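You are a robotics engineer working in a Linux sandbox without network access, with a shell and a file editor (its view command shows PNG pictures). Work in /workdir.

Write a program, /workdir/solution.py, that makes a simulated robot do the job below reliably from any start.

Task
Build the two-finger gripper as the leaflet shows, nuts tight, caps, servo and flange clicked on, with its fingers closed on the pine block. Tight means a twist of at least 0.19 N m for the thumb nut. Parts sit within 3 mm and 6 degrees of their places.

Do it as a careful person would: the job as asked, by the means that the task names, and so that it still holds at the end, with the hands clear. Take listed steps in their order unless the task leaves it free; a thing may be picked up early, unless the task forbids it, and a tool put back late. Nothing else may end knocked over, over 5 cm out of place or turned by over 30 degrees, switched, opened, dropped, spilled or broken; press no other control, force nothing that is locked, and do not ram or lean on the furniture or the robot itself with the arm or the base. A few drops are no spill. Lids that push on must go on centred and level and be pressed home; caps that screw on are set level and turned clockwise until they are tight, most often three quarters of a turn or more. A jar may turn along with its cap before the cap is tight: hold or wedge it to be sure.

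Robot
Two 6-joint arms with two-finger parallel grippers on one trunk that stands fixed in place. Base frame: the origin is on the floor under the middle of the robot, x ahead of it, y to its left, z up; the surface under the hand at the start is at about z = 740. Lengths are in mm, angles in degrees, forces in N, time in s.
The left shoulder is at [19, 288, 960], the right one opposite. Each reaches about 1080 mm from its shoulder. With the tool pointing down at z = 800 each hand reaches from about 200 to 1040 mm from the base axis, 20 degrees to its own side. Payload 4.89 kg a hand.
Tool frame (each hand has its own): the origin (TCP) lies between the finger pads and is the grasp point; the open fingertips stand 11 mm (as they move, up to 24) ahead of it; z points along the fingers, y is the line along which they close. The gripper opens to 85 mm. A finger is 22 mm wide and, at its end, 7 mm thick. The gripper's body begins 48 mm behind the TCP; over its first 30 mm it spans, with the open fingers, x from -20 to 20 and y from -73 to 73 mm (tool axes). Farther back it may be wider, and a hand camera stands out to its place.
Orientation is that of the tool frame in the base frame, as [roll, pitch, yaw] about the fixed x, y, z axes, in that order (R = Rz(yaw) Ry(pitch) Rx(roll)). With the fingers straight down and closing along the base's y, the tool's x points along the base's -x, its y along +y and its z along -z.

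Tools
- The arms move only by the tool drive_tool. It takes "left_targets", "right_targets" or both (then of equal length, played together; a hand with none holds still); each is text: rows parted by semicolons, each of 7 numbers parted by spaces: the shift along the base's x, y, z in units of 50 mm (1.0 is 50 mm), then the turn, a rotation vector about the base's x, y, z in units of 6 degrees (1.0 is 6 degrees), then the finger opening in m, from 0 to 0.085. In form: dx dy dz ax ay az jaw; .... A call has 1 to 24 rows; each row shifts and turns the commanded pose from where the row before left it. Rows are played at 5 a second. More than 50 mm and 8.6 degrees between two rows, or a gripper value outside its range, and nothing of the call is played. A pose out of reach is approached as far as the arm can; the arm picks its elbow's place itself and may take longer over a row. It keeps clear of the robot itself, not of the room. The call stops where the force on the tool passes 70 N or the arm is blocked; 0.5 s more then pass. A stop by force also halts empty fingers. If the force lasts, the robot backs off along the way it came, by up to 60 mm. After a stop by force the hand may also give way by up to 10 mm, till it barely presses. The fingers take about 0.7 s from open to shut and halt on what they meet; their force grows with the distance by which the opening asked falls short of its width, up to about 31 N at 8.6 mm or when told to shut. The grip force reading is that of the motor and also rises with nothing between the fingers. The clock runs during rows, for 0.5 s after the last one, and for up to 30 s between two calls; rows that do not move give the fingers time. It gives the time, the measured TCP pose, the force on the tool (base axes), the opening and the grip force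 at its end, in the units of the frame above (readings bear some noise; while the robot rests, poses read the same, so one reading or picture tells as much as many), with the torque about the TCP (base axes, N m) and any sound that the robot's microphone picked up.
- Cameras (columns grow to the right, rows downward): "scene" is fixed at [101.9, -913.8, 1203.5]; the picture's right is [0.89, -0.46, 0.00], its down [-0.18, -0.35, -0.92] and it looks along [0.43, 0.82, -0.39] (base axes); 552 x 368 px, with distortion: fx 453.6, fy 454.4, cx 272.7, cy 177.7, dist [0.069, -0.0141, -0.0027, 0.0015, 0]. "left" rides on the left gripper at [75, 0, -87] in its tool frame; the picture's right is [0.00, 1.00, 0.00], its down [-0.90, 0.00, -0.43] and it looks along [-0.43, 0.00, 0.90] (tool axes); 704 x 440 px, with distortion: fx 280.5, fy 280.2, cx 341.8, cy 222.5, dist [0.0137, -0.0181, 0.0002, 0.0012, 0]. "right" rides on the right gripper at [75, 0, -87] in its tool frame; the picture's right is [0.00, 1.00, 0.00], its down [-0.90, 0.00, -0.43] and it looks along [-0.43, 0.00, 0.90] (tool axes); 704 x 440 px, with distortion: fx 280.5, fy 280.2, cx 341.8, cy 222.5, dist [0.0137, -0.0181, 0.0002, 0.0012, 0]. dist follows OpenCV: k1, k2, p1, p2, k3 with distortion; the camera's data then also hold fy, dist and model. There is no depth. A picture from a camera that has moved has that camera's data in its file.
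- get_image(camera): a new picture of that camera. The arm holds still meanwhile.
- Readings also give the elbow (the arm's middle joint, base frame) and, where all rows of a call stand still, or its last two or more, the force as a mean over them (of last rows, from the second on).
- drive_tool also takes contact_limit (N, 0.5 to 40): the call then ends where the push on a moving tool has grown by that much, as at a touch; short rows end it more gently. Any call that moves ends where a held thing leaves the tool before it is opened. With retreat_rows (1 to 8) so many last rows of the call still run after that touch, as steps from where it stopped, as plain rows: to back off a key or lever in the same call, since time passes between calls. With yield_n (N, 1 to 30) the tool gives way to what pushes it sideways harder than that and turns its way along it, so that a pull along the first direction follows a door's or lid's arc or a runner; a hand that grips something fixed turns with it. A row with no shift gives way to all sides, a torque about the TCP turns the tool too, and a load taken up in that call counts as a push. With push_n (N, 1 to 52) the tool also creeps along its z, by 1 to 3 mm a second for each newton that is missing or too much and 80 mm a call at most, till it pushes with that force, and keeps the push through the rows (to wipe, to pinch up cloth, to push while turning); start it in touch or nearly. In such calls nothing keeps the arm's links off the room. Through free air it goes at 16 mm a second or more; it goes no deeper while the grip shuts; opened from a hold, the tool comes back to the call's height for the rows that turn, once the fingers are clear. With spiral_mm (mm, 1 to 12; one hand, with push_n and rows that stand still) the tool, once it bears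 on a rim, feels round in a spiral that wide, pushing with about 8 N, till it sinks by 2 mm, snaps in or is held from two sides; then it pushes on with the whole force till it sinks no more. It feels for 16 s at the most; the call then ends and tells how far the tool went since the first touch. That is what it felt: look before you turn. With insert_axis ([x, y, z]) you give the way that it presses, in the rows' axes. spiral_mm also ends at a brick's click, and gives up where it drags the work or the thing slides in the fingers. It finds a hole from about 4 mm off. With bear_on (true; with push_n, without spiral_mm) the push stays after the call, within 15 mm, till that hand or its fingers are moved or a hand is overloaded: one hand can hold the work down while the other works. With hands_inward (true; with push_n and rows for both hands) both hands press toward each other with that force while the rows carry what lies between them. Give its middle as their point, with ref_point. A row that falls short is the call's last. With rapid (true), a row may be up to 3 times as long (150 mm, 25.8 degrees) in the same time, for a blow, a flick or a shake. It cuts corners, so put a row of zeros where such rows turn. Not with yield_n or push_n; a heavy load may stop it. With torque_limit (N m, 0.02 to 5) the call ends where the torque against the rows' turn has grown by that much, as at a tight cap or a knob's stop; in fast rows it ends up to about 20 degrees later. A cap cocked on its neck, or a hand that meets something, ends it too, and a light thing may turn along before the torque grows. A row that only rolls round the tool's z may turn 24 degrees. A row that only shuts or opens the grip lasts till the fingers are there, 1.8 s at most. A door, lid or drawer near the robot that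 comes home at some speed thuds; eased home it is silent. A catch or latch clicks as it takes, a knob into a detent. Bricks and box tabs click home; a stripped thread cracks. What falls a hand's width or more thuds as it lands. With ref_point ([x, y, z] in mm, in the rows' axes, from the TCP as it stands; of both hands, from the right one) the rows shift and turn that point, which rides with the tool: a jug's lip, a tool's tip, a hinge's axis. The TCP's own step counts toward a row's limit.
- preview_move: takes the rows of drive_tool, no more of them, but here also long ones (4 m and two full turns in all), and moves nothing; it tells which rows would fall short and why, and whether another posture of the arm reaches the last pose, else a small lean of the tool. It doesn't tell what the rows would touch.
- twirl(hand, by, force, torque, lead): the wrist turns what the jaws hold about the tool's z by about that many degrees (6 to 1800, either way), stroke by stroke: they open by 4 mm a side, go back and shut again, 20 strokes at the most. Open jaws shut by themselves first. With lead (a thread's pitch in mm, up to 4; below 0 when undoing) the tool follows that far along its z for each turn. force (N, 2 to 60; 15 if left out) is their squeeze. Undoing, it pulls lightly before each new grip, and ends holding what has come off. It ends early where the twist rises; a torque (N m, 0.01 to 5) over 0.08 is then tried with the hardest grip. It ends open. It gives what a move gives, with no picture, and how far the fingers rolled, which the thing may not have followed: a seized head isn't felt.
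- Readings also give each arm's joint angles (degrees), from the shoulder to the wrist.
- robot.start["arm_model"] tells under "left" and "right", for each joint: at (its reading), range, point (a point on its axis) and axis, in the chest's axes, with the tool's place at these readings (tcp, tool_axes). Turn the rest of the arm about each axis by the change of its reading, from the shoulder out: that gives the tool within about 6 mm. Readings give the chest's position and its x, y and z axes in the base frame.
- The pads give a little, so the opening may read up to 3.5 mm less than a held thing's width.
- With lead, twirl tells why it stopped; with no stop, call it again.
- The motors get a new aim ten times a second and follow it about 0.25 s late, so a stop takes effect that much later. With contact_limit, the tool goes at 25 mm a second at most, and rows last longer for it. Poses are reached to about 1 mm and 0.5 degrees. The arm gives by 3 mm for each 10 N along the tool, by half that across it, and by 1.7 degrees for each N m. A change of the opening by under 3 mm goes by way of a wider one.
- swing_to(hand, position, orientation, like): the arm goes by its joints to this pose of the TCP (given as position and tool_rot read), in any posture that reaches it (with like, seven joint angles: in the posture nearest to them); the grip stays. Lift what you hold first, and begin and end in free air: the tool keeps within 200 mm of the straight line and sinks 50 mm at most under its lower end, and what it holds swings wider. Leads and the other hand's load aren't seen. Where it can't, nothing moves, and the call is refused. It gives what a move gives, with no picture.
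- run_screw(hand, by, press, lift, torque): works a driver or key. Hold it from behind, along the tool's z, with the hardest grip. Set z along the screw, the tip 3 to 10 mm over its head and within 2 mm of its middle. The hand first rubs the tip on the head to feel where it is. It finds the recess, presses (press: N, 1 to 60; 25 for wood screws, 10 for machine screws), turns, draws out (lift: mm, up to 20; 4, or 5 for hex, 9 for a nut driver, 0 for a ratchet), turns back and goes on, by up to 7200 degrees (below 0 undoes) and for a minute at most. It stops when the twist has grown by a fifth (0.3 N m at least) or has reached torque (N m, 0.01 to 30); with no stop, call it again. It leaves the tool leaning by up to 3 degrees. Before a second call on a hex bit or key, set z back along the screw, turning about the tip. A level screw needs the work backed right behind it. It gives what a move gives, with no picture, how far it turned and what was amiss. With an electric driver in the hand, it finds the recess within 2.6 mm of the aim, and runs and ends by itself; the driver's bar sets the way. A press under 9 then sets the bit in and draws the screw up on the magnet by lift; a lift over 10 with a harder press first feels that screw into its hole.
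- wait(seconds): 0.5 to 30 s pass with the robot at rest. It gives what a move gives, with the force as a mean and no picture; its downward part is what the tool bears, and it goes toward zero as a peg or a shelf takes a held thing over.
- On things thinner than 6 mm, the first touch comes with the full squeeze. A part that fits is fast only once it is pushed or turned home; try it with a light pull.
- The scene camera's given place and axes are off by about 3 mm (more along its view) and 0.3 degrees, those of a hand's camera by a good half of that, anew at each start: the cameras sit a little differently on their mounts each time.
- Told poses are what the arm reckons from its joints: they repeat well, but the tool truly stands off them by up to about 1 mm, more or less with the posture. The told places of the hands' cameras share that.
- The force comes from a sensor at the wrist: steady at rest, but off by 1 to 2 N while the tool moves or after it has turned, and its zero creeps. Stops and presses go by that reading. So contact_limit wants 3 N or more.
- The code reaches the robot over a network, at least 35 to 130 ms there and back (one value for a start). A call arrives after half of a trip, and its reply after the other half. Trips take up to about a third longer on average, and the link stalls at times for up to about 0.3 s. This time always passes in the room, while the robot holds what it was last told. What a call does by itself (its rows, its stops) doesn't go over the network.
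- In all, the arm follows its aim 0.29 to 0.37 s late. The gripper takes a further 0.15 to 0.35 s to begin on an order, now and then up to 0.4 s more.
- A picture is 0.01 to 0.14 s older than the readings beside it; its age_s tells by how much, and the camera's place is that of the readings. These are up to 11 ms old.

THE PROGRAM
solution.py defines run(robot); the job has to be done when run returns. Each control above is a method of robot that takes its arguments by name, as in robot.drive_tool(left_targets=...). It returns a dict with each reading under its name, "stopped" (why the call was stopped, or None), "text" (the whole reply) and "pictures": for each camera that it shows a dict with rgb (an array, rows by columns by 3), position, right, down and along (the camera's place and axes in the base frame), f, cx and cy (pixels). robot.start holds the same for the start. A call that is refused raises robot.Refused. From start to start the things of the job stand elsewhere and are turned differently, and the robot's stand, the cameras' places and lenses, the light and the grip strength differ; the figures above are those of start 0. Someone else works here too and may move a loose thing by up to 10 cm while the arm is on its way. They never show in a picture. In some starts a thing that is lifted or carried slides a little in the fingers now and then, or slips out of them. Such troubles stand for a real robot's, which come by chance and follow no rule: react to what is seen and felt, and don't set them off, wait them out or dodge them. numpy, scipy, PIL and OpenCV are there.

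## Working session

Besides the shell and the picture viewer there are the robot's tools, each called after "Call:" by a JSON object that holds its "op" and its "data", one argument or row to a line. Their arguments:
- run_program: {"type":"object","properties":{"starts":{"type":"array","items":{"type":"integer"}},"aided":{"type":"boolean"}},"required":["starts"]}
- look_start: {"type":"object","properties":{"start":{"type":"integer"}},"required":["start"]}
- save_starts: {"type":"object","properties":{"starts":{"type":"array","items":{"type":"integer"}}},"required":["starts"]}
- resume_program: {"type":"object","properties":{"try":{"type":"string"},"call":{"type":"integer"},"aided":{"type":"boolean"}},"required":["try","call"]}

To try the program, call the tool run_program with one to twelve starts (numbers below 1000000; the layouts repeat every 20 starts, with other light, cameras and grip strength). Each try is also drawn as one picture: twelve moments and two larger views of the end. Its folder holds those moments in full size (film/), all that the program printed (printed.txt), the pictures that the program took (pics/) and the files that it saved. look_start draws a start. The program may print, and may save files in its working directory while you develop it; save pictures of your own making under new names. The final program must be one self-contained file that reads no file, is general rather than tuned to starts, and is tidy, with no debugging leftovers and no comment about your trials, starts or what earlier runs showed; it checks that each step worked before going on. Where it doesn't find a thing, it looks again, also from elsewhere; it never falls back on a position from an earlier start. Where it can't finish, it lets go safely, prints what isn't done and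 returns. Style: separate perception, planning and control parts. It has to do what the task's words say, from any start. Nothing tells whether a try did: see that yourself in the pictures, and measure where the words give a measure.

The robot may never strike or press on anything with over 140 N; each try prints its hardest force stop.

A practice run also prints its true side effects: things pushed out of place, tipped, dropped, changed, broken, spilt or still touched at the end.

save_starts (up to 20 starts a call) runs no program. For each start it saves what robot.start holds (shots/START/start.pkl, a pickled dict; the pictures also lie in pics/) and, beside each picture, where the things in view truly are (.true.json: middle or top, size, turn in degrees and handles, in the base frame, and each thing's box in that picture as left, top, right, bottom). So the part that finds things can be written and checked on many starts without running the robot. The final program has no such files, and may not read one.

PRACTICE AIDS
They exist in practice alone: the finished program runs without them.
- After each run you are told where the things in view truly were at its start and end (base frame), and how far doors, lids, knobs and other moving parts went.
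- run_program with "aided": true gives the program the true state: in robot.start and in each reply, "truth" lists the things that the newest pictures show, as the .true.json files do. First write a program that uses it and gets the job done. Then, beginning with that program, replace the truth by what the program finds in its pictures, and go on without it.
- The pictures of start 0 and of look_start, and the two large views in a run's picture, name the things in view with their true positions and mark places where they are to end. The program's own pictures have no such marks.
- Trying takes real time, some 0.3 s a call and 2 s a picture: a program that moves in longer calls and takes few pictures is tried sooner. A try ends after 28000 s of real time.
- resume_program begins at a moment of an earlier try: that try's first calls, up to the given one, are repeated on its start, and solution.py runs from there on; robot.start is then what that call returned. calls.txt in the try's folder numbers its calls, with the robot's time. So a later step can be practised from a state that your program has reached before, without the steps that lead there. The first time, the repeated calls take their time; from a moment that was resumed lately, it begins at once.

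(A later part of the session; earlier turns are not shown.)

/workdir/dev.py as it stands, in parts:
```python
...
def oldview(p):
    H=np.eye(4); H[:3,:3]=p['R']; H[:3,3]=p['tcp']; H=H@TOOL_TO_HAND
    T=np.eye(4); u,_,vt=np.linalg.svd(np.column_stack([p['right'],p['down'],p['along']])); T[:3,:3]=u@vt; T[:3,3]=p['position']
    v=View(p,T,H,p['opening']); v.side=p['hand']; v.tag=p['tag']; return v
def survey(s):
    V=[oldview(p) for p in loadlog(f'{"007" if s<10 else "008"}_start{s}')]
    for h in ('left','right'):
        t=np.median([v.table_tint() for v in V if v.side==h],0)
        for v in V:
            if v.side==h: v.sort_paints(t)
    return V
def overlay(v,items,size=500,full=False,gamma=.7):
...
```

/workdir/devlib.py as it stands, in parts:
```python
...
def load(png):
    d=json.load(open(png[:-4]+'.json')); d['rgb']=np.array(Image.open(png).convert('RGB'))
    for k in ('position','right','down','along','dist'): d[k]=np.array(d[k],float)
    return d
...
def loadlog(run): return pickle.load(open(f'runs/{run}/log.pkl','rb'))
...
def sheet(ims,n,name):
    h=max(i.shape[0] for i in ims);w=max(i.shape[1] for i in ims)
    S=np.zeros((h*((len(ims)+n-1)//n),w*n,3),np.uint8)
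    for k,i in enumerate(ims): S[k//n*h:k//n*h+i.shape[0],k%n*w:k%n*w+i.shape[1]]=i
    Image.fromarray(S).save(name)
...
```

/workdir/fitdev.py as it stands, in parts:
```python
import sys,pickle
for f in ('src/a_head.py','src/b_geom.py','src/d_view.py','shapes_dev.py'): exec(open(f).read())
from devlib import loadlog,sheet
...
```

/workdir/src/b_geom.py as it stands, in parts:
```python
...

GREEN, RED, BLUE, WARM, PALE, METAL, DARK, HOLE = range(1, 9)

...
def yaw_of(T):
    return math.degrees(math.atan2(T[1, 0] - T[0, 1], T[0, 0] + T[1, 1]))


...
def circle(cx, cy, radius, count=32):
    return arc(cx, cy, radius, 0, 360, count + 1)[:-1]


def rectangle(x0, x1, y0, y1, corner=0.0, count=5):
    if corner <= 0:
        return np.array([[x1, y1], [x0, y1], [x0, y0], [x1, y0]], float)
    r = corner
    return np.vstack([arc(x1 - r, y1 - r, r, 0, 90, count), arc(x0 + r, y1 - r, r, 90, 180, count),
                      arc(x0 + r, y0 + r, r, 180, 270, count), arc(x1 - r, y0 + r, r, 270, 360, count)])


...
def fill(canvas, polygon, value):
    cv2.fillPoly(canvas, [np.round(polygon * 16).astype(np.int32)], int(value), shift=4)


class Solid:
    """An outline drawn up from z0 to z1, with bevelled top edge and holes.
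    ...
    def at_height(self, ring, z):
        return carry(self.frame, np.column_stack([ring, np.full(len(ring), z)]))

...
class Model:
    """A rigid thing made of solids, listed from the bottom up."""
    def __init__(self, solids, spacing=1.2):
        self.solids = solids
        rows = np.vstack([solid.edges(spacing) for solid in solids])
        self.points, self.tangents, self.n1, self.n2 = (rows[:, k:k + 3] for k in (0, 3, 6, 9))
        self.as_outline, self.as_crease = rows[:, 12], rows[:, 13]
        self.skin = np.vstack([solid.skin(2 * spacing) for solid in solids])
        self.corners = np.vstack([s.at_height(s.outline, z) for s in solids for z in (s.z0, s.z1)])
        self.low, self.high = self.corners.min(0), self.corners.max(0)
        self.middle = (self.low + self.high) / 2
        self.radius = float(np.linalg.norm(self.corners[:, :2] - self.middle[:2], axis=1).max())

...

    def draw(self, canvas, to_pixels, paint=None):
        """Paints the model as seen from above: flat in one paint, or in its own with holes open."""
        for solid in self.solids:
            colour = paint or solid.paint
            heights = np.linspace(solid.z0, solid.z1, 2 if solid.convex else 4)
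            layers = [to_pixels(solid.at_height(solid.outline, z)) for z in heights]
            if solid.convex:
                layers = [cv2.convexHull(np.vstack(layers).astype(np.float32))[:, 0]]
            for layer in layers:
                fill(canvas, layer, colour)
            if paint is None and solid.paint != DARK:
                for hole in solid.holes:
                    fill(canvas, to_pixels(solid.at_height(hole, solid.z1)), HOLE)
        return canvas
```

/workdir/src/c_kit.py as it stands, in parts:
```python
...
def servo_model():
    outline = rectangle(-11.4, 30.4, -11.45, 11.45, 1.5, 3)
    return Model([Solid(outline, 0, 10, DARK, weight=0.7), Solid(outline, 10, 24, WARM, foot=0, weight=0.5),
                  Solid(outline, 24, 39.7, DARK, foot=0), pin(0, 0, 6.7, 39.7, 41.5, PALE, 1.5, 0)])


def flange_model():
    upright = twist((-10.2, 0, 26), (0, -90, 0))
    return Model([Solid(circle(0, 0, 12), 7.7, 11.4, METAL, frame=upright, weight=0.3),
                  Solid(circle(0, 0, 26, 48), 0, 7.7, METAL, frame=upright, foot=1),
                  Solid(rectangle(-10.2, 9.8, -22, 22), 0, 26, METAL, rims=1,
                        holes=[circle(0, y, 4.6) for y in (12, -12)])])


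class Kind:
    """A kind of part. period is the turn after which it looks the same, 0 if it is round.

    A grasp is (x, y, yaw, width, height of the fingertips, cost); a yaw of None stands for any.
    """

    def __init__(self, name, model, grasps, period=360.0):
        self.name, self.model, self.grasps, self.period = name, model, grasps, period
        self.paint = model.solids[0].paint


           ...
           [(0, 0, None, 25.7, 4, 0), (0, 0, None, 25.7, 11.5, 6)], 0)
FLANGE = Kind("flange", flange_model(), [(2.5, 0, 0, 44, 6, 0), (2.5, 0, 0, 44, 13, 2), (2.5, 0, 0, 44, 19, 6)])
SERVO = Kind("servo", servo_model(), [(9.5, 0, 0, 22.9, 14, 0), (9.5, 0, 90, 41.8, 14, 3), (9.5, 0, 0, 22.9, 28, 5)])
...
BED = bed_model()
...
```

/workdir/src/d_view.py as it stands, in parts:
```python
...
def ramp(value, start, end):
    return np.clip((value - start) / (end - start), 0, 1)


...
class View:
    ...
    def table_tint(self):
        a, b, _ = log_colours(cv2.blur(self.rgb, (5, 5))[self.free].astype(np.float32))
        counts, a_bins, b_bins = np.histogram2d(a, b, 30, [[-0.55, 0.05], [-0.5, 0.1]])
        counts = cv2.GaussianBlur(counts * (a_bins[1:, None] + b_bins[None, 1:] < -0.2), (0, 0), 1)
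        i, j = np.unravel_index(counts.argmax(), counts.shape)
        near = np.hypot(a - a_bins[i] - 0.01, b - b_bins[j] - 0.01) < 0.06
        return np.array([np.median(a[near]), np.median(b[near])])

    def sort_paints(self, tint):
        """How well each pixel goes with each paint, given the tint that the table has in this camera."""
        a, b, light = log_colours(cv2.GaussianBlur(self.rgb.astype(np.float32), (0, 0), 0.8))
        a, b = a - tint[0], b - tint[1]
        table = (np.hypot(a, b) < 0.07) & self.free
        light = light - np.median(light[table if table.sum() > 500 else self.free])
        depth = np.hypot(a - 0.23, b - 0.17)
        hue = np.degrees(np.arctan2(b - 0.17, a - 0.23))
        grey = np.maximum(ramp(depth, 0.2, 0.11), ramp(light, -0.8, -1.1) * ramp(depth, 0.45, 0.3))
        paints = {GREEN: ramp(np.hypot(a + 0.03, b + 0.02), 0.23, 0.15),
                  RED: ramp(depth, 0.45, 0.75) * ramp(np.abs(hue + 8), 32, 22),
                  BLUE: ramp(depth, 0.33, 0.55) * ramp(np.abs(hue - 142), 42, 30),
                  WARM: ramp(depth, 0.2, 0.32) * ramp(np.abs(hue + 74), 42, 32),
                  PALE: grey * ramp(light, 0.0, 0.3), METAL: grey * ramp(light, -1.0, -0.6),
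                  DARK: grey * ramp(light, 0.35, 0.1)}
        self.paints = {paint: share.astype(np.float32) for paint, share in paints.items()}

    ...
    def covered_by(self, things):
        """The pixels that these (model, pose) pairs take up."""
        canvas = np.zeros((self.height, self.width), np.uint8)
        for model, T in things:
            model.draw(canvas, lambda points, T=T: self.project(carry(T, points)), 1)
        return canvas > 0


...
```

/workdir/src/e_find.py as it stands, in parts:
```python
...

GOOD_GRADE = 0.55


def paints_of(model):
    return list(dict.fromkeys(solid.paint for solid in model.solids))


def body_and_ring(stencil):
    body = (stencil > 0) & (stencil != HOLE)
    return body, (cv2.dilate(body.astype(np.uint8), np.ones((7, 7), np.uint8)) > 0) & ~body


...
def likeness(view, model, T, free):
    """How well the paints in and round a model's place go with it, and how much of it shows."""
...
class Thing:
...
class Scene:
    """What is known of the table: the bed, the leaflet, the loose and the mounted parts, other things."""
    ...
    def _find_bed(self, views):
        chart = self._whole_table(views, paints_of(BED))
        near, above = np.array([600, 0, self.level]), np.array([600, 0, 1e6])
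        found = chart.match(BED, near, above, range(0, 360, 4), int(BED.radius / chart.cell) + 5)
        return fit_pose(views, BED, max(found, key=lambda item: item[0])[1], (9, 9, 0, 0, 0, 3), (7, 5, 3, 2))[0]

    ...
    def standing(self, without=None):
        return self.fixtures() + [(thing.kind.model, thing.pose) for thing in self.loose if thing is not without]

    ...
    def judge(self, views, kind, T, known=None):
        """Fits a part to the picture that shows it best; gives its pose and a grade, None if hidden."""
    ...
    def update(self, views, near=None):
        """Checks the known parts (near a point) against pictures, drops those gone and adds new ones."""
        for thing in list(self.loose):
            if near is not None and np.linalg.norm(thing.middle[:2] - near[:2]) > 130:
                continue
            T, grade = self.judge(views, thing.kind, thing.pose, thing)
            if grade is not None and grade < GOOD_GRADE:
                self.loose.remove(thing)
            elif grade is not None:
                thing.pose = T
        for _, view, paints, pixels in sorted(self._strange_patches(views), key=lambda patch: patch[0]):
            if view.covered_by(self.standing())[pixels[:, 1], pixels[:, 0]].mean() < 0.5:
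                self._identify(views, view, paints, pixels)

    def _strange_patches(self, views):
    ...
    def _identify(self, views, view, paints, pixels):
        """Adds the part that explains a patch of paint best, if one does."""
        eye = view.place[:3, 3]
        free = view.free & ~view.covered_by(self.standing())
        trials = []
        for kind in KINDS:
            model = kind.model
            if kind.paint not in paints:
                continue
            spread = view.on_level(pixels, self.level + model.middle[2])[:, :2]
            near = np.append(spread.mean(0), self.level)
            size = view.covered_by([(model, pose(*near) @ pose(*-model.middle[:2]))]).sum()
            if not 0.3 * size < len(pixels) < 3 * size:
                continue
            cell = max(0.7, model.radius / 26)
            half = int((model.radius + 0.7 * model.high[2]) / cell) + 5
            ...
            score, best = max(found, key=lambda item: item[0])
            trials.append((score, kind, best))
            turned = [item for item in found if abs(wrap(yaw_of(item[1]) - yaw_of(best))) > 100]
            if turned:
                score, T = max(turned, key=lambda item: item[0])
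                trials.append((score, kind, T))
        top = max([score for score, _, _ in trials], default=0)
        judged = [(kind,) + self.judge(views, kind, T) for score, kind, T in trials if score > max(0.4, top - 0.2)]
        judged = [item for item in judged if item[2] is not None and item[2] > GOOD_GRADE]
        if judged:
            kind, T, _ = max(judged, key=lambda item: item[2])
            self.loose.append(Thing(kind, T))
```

```bash
cd /workdir; cat > t10.py <<'E'
from dev import *
L=loadlog('004_start0')
V0=survey(0); S=Scene(V0,740.)
ims=[]
for tag,kind in (('flange',FLANGE),('servo',SERVO)):
    V=[oldview(p) for p in L if p['tag']==tag]
    for v in V: v.sort_paints(V0[0 if v.side=='left' else 4].table_tint())
    for v in V[-4:]:
        S2=pickle.loads(pickle.dumps(None)); import copy; S2=copy.copy(S); S2.loose=[Thing(t.kind,t.pose) for t in S.loose]; S2.update([v])
        th=[t for t in S2.loose if t.kind is kind]
        if th:
            th=th[0]; print(tag,th.middle,yaw_of(th.pose),S2.judge([v],kind,th.pose,th)[1],likeness(v,kind.model,th.pose,v.free))
            ims.append(overlay(v,[(kind.model,th.pose,())],380))
sheet(ims,4,'tmp/o.png')
E
python t10.py
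```

```text
flange [ 336.61 -284.79  766.  ] 172.2380551333607 0.6461664216881147 (0.6152629141611317, 1.0)
flange [ 332.91 -286.72  766.  ] 172.92645290595115 0.602530719620504 (0.5882064790245561, 0.9153203342618385)
flange [ 333.03 -286.74  766.  ] 172.9603185824424 0.6070963592990035 (0.59755909372403, 0.9124594201276167)
servo [310.66  86.88 760.75] -61.7030566706141 0.6604314709654691 (0.7505141234093885, 1.0)
servo [310.71  88.43 760.75] -62.800365279869226 0.6171840688540264 (0.6948822865758898, 1.0)
servo [309.32  89.08 760.75] -60.94649738889205 0.6519397990919352 (0.7023110472937755, 1.0)
servo [311.06  89.03 760.75] -61.49877207499119 0.5848400725668872 (0.5909985022551614, 1.0)
```

View /workdir/tmp/o.png

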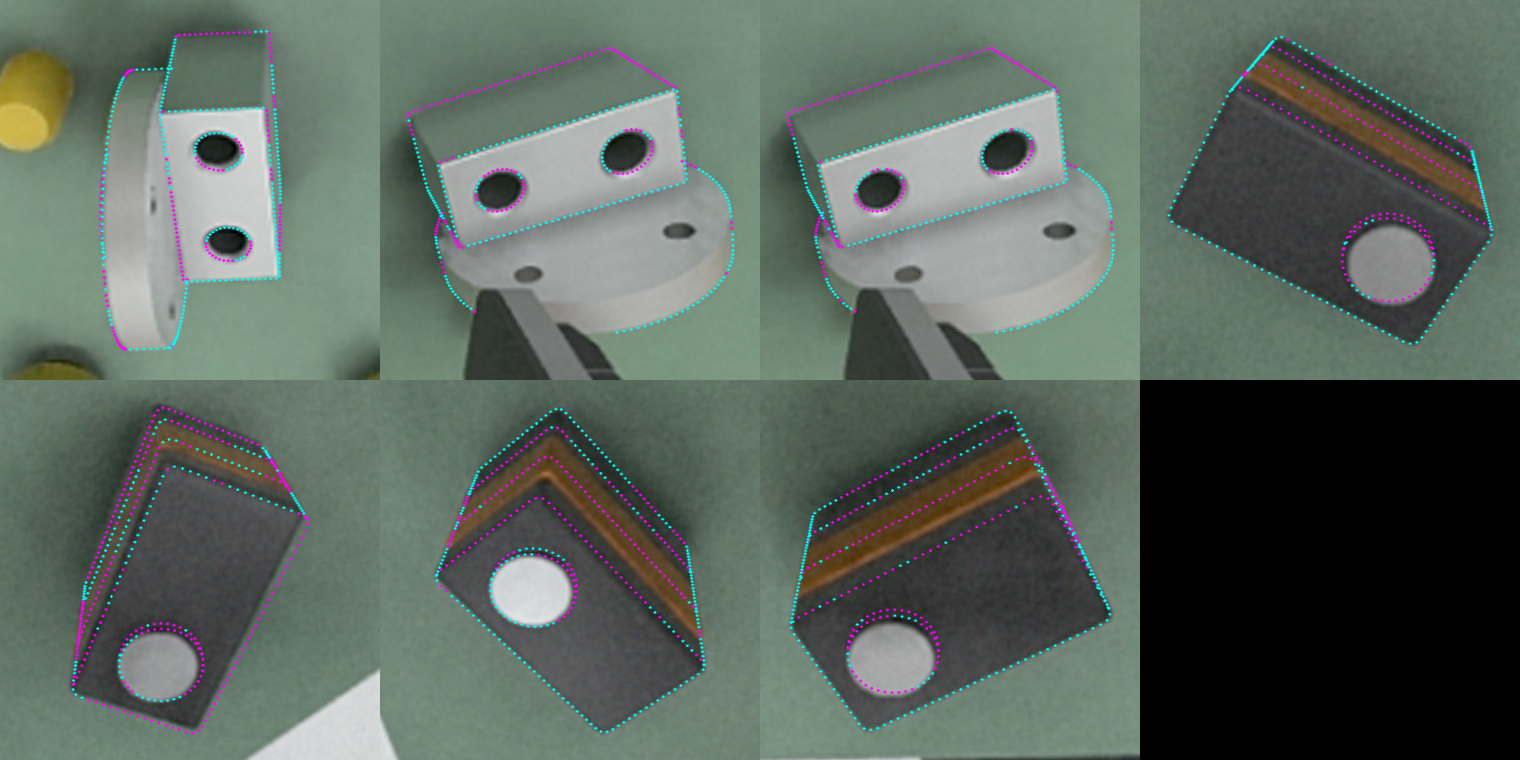

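```bash
cd /workdir; python - <<'E'
import pickle
s=pickle.load(open('shots/3/start.pkl','rb'))
print([k for k in s]); print(s['arm_model']['left']); print(s['chest position'])
s=open('src/b_geom.py').read()
s=s.replace("GREEN, RED, BLUE, WARM, PALE, METAL, DARK, HOLE = range(1, 9)","GREEN, RED, BLUE, WARM, PALE, METAL, DARK, HOLE, MIRROR = range(1, 10)")
a=s.index("    def draw(self, canvas")
s=s[:a]+'''    def draw(self, canvas, to_pixels, paint=None):
        """Paints the model as seen from above: flat in one paint, or in its own with holes open."""
        for solid in self.solids:
            heights = np.linspace(solid.z0, solid.z1, 2 if solid.convex else 4)
            layers = [to_pixels(solid.at_height(solid.outline, z)) for z in heights]
            top = layers[-1]
            if solid.convex:
                layers = [cv2.convexHull(np.vstack(layers).astype(np.float32))[:, 0]]
            for layer in layers:
                fill(canvas, layer, paint or (MIRROR if solid.paint == METAL and solid.upright else solid.paint))
            if paint is None and solid.upright:
                fill(canvas, top, solid.paint)
                for hole in solid.holes if solid.paint != DARK else ():
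                    fill(canvas, to_pixels(solid.at_height(hole, solid.z1)), HOLE)
        return canvas
'''
open('src/b_geom.py','w').write(s)
s=open('src/e_find.py').read()
s=s.replace('''    body = (stencil > 0) & (stencil != HOLE)
    return body, (cv2.dilate(body.astype(np.uint8), np.ones((7, 7), np.uint8)) > 0) & ~body
''','''    """A stencil's painted pixels, and those round it and in its holes."""
    solid = (stencil > 0) & (stencil != HOLE)
    return solid & (stencil != MIRROR), (cv2.dilate(solid.astype(np.uint8), np.ones((7, 7), np.uint8)) > 0) & ~solid
''')
open('src/e_find.py','w').write(s)
s=open('src/c_kit.py').read()
s=s.replace("Solid(outline, 0, 10, DARK, weight=0.7), Solid(outline, 10, 24, WARM","Solid(outline, 0, 14, DARK, weight=0.7), Solid(outline, 14, 30, WARM").replace("Solid(outline, 24, 39.7, DARK","Solid(outline, 30, 39.7, DARK")
s=s.replace("(2.5, 0, 0, 44, 6, 0), (2.5, 0, 0, 44, 13, 2), (2.5, 0, 0, 44, 19, 6)","(2.5, 0, 180, 44, 6, 0), (2.5, 0, 180, 44, 13, 2), (2.5, 0, 180, 44, 19, 6)")
s=s.replace('''[(2.5, 0, 180, 44, 6, 0), (2.5, 0, 180, 44, 13, 2), (2.5, 0, 180, 44, 19, 6)])''','''[(2.5, 0, 180, 44, tips, cost) for tips, cost in ((6, 0), (13, 2), (19, 6))])''')
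open('src/c_kit.py','w').write(s)
E
python t8.py 14 18 8 | sed -E "s/'[a-z ]+:0.[789][0-9]![0-9],-?(0|1|17|18)'(, )?//g; s/bed.*leaf//"
```

```text
['stopped', 'text', 'time_s', 'left_position', 'left_tool_rot', 'left_ft_force', 'left_moment', 'left_opening', 'left_gripper_force', 'left_joint angles', 'left_elbow', 'right_position', 'right_tool_rot', 'right_ft_force', 'right_moment', 'right_opening', 'right_gripper_force', 'right_joint angles', 'right_elbow', 'chest position', 'chest axes', 'pictures', 'arm_model']
{'at': [1.46, 13.28, 0.0, 95.19, 108.52, 89.99, 1.55], 'range': [[-170.0, 170.0], [-95.0, 112.0], [0.0, 0.0], [2.0, 164.0], [-66.0, 273.0], [-170.0, 170.0], [-175.0, 175.0]], 'point': [[60.0, 420.0, 0.0], [56.5, 282.0, 0.0], [56.5, 282.0, 0.0], [157.5, 410.5, 413.6], [529.1, 401.1, 289.4], [525.9, 274.1, 289.4], [625.9, 271.6, 189.4]], 'axis': [[0.0, 0.0, -1.0], [0.0254, 0.9997, 0.0], [0.0, 0.0, 0.0], [0.0254, 0.9997, 0.0], [-0.0254, -0.9997, 0.0], [0.9997, -0.0254, 0.0007], [-0.0007, 0.0002, 1.0]], 'slides': [False, False, False, False, False, False, False], 'tcp': [626.0, 271.5, 47.4], 'tool_axes': [[-1.0, -0.0017, -0.0007], [-0.0017, 1.0, -0.0002], [0.0007, -0.0002, -1.0]]}
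[-0.0, -0.2, 960.0]
14 8s  [692.18  15.2 ] 4 others 575 {} ['flange:0.56']
18 7s  [735.98 119.76] 4 others 624 {'flange': -1} ['gear cover:0.69', ]
8 6s  [786.31 -72.99] 4 others 595 {} ['flange:0.59']
```

```bash
cd /workdir; cat > t10.py <<'E'
from dev import *
GOOD_GRADE=0.4
import dev; dev.GOOD_GRADE=0.4
ims=[]
for s in (18,14,8,10,5):
    V=survey(s); S=Scene(V,740.)
    for th in S.loose:
        if th.kind is FLANGE:
            v=sorted(V,key=lambda v:np.linalg.norm(v.place[:3,3]-th.middle))[0]
            print(s,th.middle,S.judge(V,FLANGE,th.pose,th)[1],likeness(v,FLANGE.model,th.pose,v.free))
            ims.append(overlay(v,[(FLANGE.model,th.pose,())],250))
            rgb=v.rgb; v.rgb=(np.dstack([v.paints[METAL],v.paints[GREEN],v.paints[DARK]])*255).astype(np.uint8); ims.append(overlay(v,[(FLANGE.model,th.pose,())],250)); v.rgb=rgb
sheet(ims,6,'tmp/o.png')
E
python t10.py
```

```text
18 [ 774.24 -224.84  766.  ] 0.3878789218765269 (0.5287273077462604, 1.0)
18 [ 417.94 -343.75  766.  ] 0.5142662331704476 (0.5016085242717677, 1.0)
14 [ 402.86 -386.37  766.  ] None (0.36320601276304376, 1.0)
8 [ 475.62 -569.35  766.  ] 0.5925065399211715 (0.0, 0.0)
8 [723.95  10.06 766.  ] 0.46546341937024505 (0.48390235311417956, 1.0)
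10 [ 488.73 -402.06  766.  ] 0.6585745658106803 (-0.0021474915168288146, 0.02198492462311558)
5 [ 524.83 -331.25  766.  ] 0.4379817116920593 (0.4944512757905479, 0.8027656477438136)
```

View /workdir/tmp/o.png

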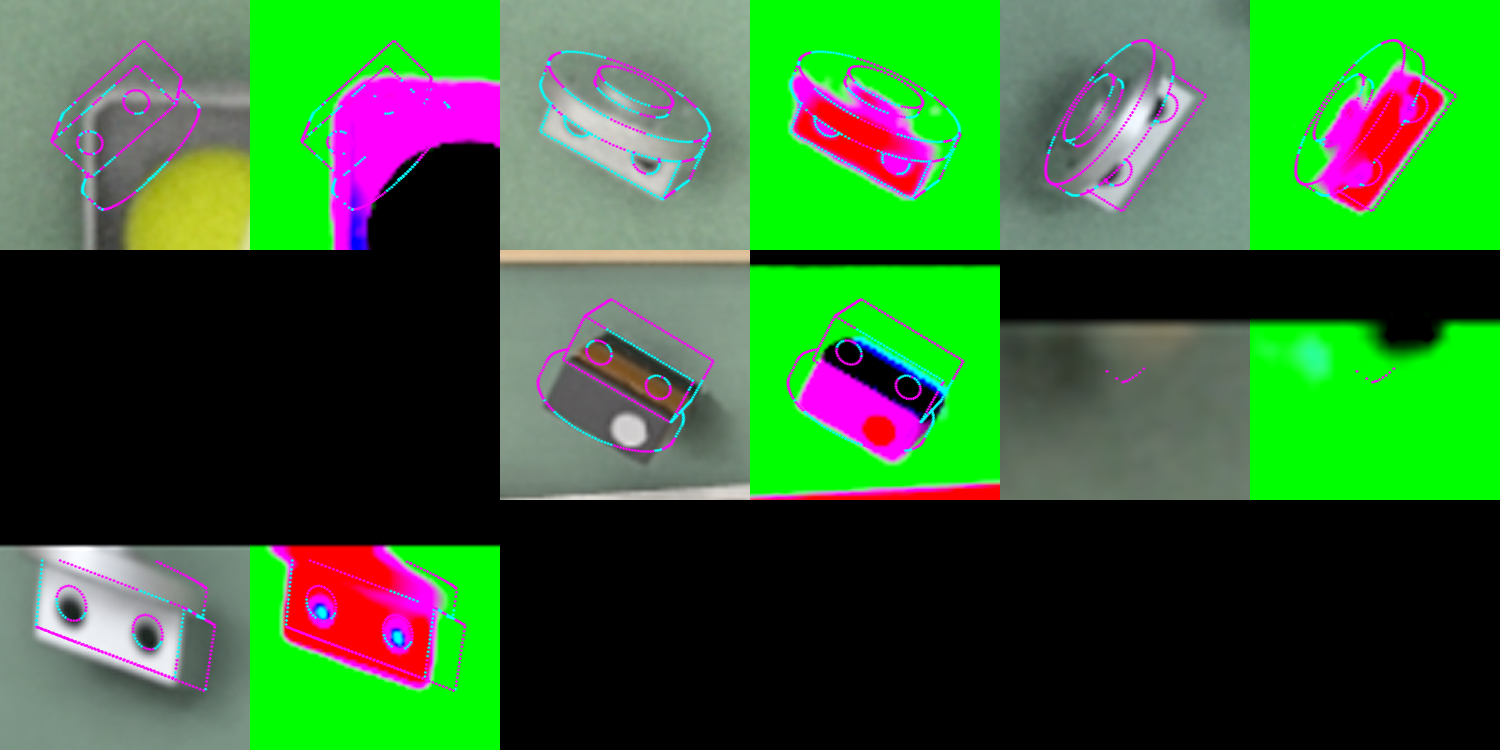

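```bash
cd /workdir; python - <<'E'
s=open('src/c_kit.py').read()
a=s.index("    return Model([Solid(circle(0, 0, 12), 7.7"); b=s.index("class Kind:")
s=s[:a]+'''    return Model([Solid(circle(0, 0, 12), 7.7, 11.4, MIRROR, frame=upright, weight=0.3),
                  Solid(circle(0, 0, 26, 48), 0, 7.7, MIRROR, frame=upright, foot=1),
                  Solid(rectangle(-10.2, 9.8, -22, 22), 0, 26, METAL, [circle(0, y, 4.3) for y in (12, -12)],
                        foot=0.2, rims=1),
                  Solid(rectangle(-17.4, -10.7, -11, 11), 48, 49.5, METAL, weight=0)])


'''+s[b:]
s=s.replace("        self.paint = model.solids[0].paint\n","")
open('src/c_kit.py','w').write(s)
s=open('src/b_geom.py').read()
s=s.replace("        self.solids = solids\n","        self.solids = solids\n        self.paints = list(dict.fromkeys(solid.paint for solid in solids if solid.paint != MIRROR))\n")
s=s.replace("(MIRROR if solid.paint == METAL and solid.upright else solid.paint)","(MIRROR if solid.paint == METAL else solid.paint)")
open('src/b_geom.py','w').write(s)
s=open('src/d_view.py').read()
s=s.replace("METAL: grey * ramp(light, -1.0, -0.6)","METAL: grey * ramp(light, -0.4, -0.1)")
open('src/d_view.py','w').write(s)
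s=open('src/e_find.py').read()
s=s.replace('''def paints_of(model):
    return list(dict.fromkeys(solid.paint for solid in model.solids))


''','').replace("paints_of(model)","model.paints").replace("paints_of(BED)","BED.paints").replace("kind.paint not in","model.paints[0] not in")
s=s.replace("GOOD_GRADE = 0.55","FAIR_GRADE, SURE_GRADE = 0.54, 0.7")
s=s.replace('''        for _, view, paints, pixels in sorted(self._strange_patches(views), key=lambda patch: patch[0]):
            if view.covered_by(self.standing())[pixels[:, 1], pixels[:, 0]].mean() < 0.5:
                self._identify(views, view, paints, pixels)
''','''        doubtful = []
        for _, view, paints, pixels in sorted(self._strange_patches(views), key=lambda patch: patch[0]):
            if self._unexplained(view, pixels):
                grade, thing = self._identify(views, view, paints, pixels)
                if grade > SURE_GRADE:
                    self.loose.append(thing)
                elif grade > FAIR_GRADE:
                    doubtful.append((grade, thing, view, pixels))
        for _, thing, view, pixels in sorted(doubtful, key=lambda item: -item[0]):
            if self._unexplained(view, pixels):
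                self.loose.append(thing)

    def _unexplained(self, view, pixels):
        return view.covered_by(self.standing())[pixels[:, 1], pixels[:, 0]].mean() < 0.4
''')
s=s.replace("grade < GOOD_GRADE","grade < FAIR_GRADE")
a=s.index("        judged = [item for item in judged")
s=s[:a]+'''        return max([(grade, Thing(kind, T)) for kind, T, grade in judged if grade is not None],
                   key=lambda item: item[0], default=(0, None))
'''
s=s.replace("Adds the part that explains a patch of paint best, if one does.","The part that explains a patch of paint best, with its grade.")
open('src/e_find.py','w').write(s)
E
(python t8.py 0 1 2 3 4 5 6 7 8 9 > tmp/a.txt 2>&1 &  python t8.py 10 11 12 13 14 15 16 17 18 19 > tmp/b.txt 2>&1; wait); cat tmp/a.txt tmp/b.txt | sed -E "s/'[a-z ]+:0.[789][0-9]![0-9],-?(0|1|17|18)'(, )?//g; s/bed.*others//"
```

```text
0 7s  583 {} []
1 7s  646 {} ['servo:0.70']
2 6s  614 {} ['gear cover:0.72', ]
3 7s  619 {} []
4 7s  587 {} ['flange:0.71', 'blue finger:0.71', 'thumb nut:0.71', 'servo:0.70']
5 7s  629 {} ['thumb nut:0.71', ]
6 6s  642 {} ['servo:0.71', ]
7 7s  510 {} []
8 6s  595 {} []
9 7s  662 {} []
10 6s  565 {} ['servo:0.71']
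11 6s  581 {} []
12 7s  550 {} []
13 7s  614 {} []
14 8s  575 {} []
15 6s  648 {} []
16 6s  585 {} ['red finger:0.71', ]
17 7s  611 {} []
18 7s  624 {} ['flange:0.70', 'gear cover:0.69']
19 7s  527 {} []
```

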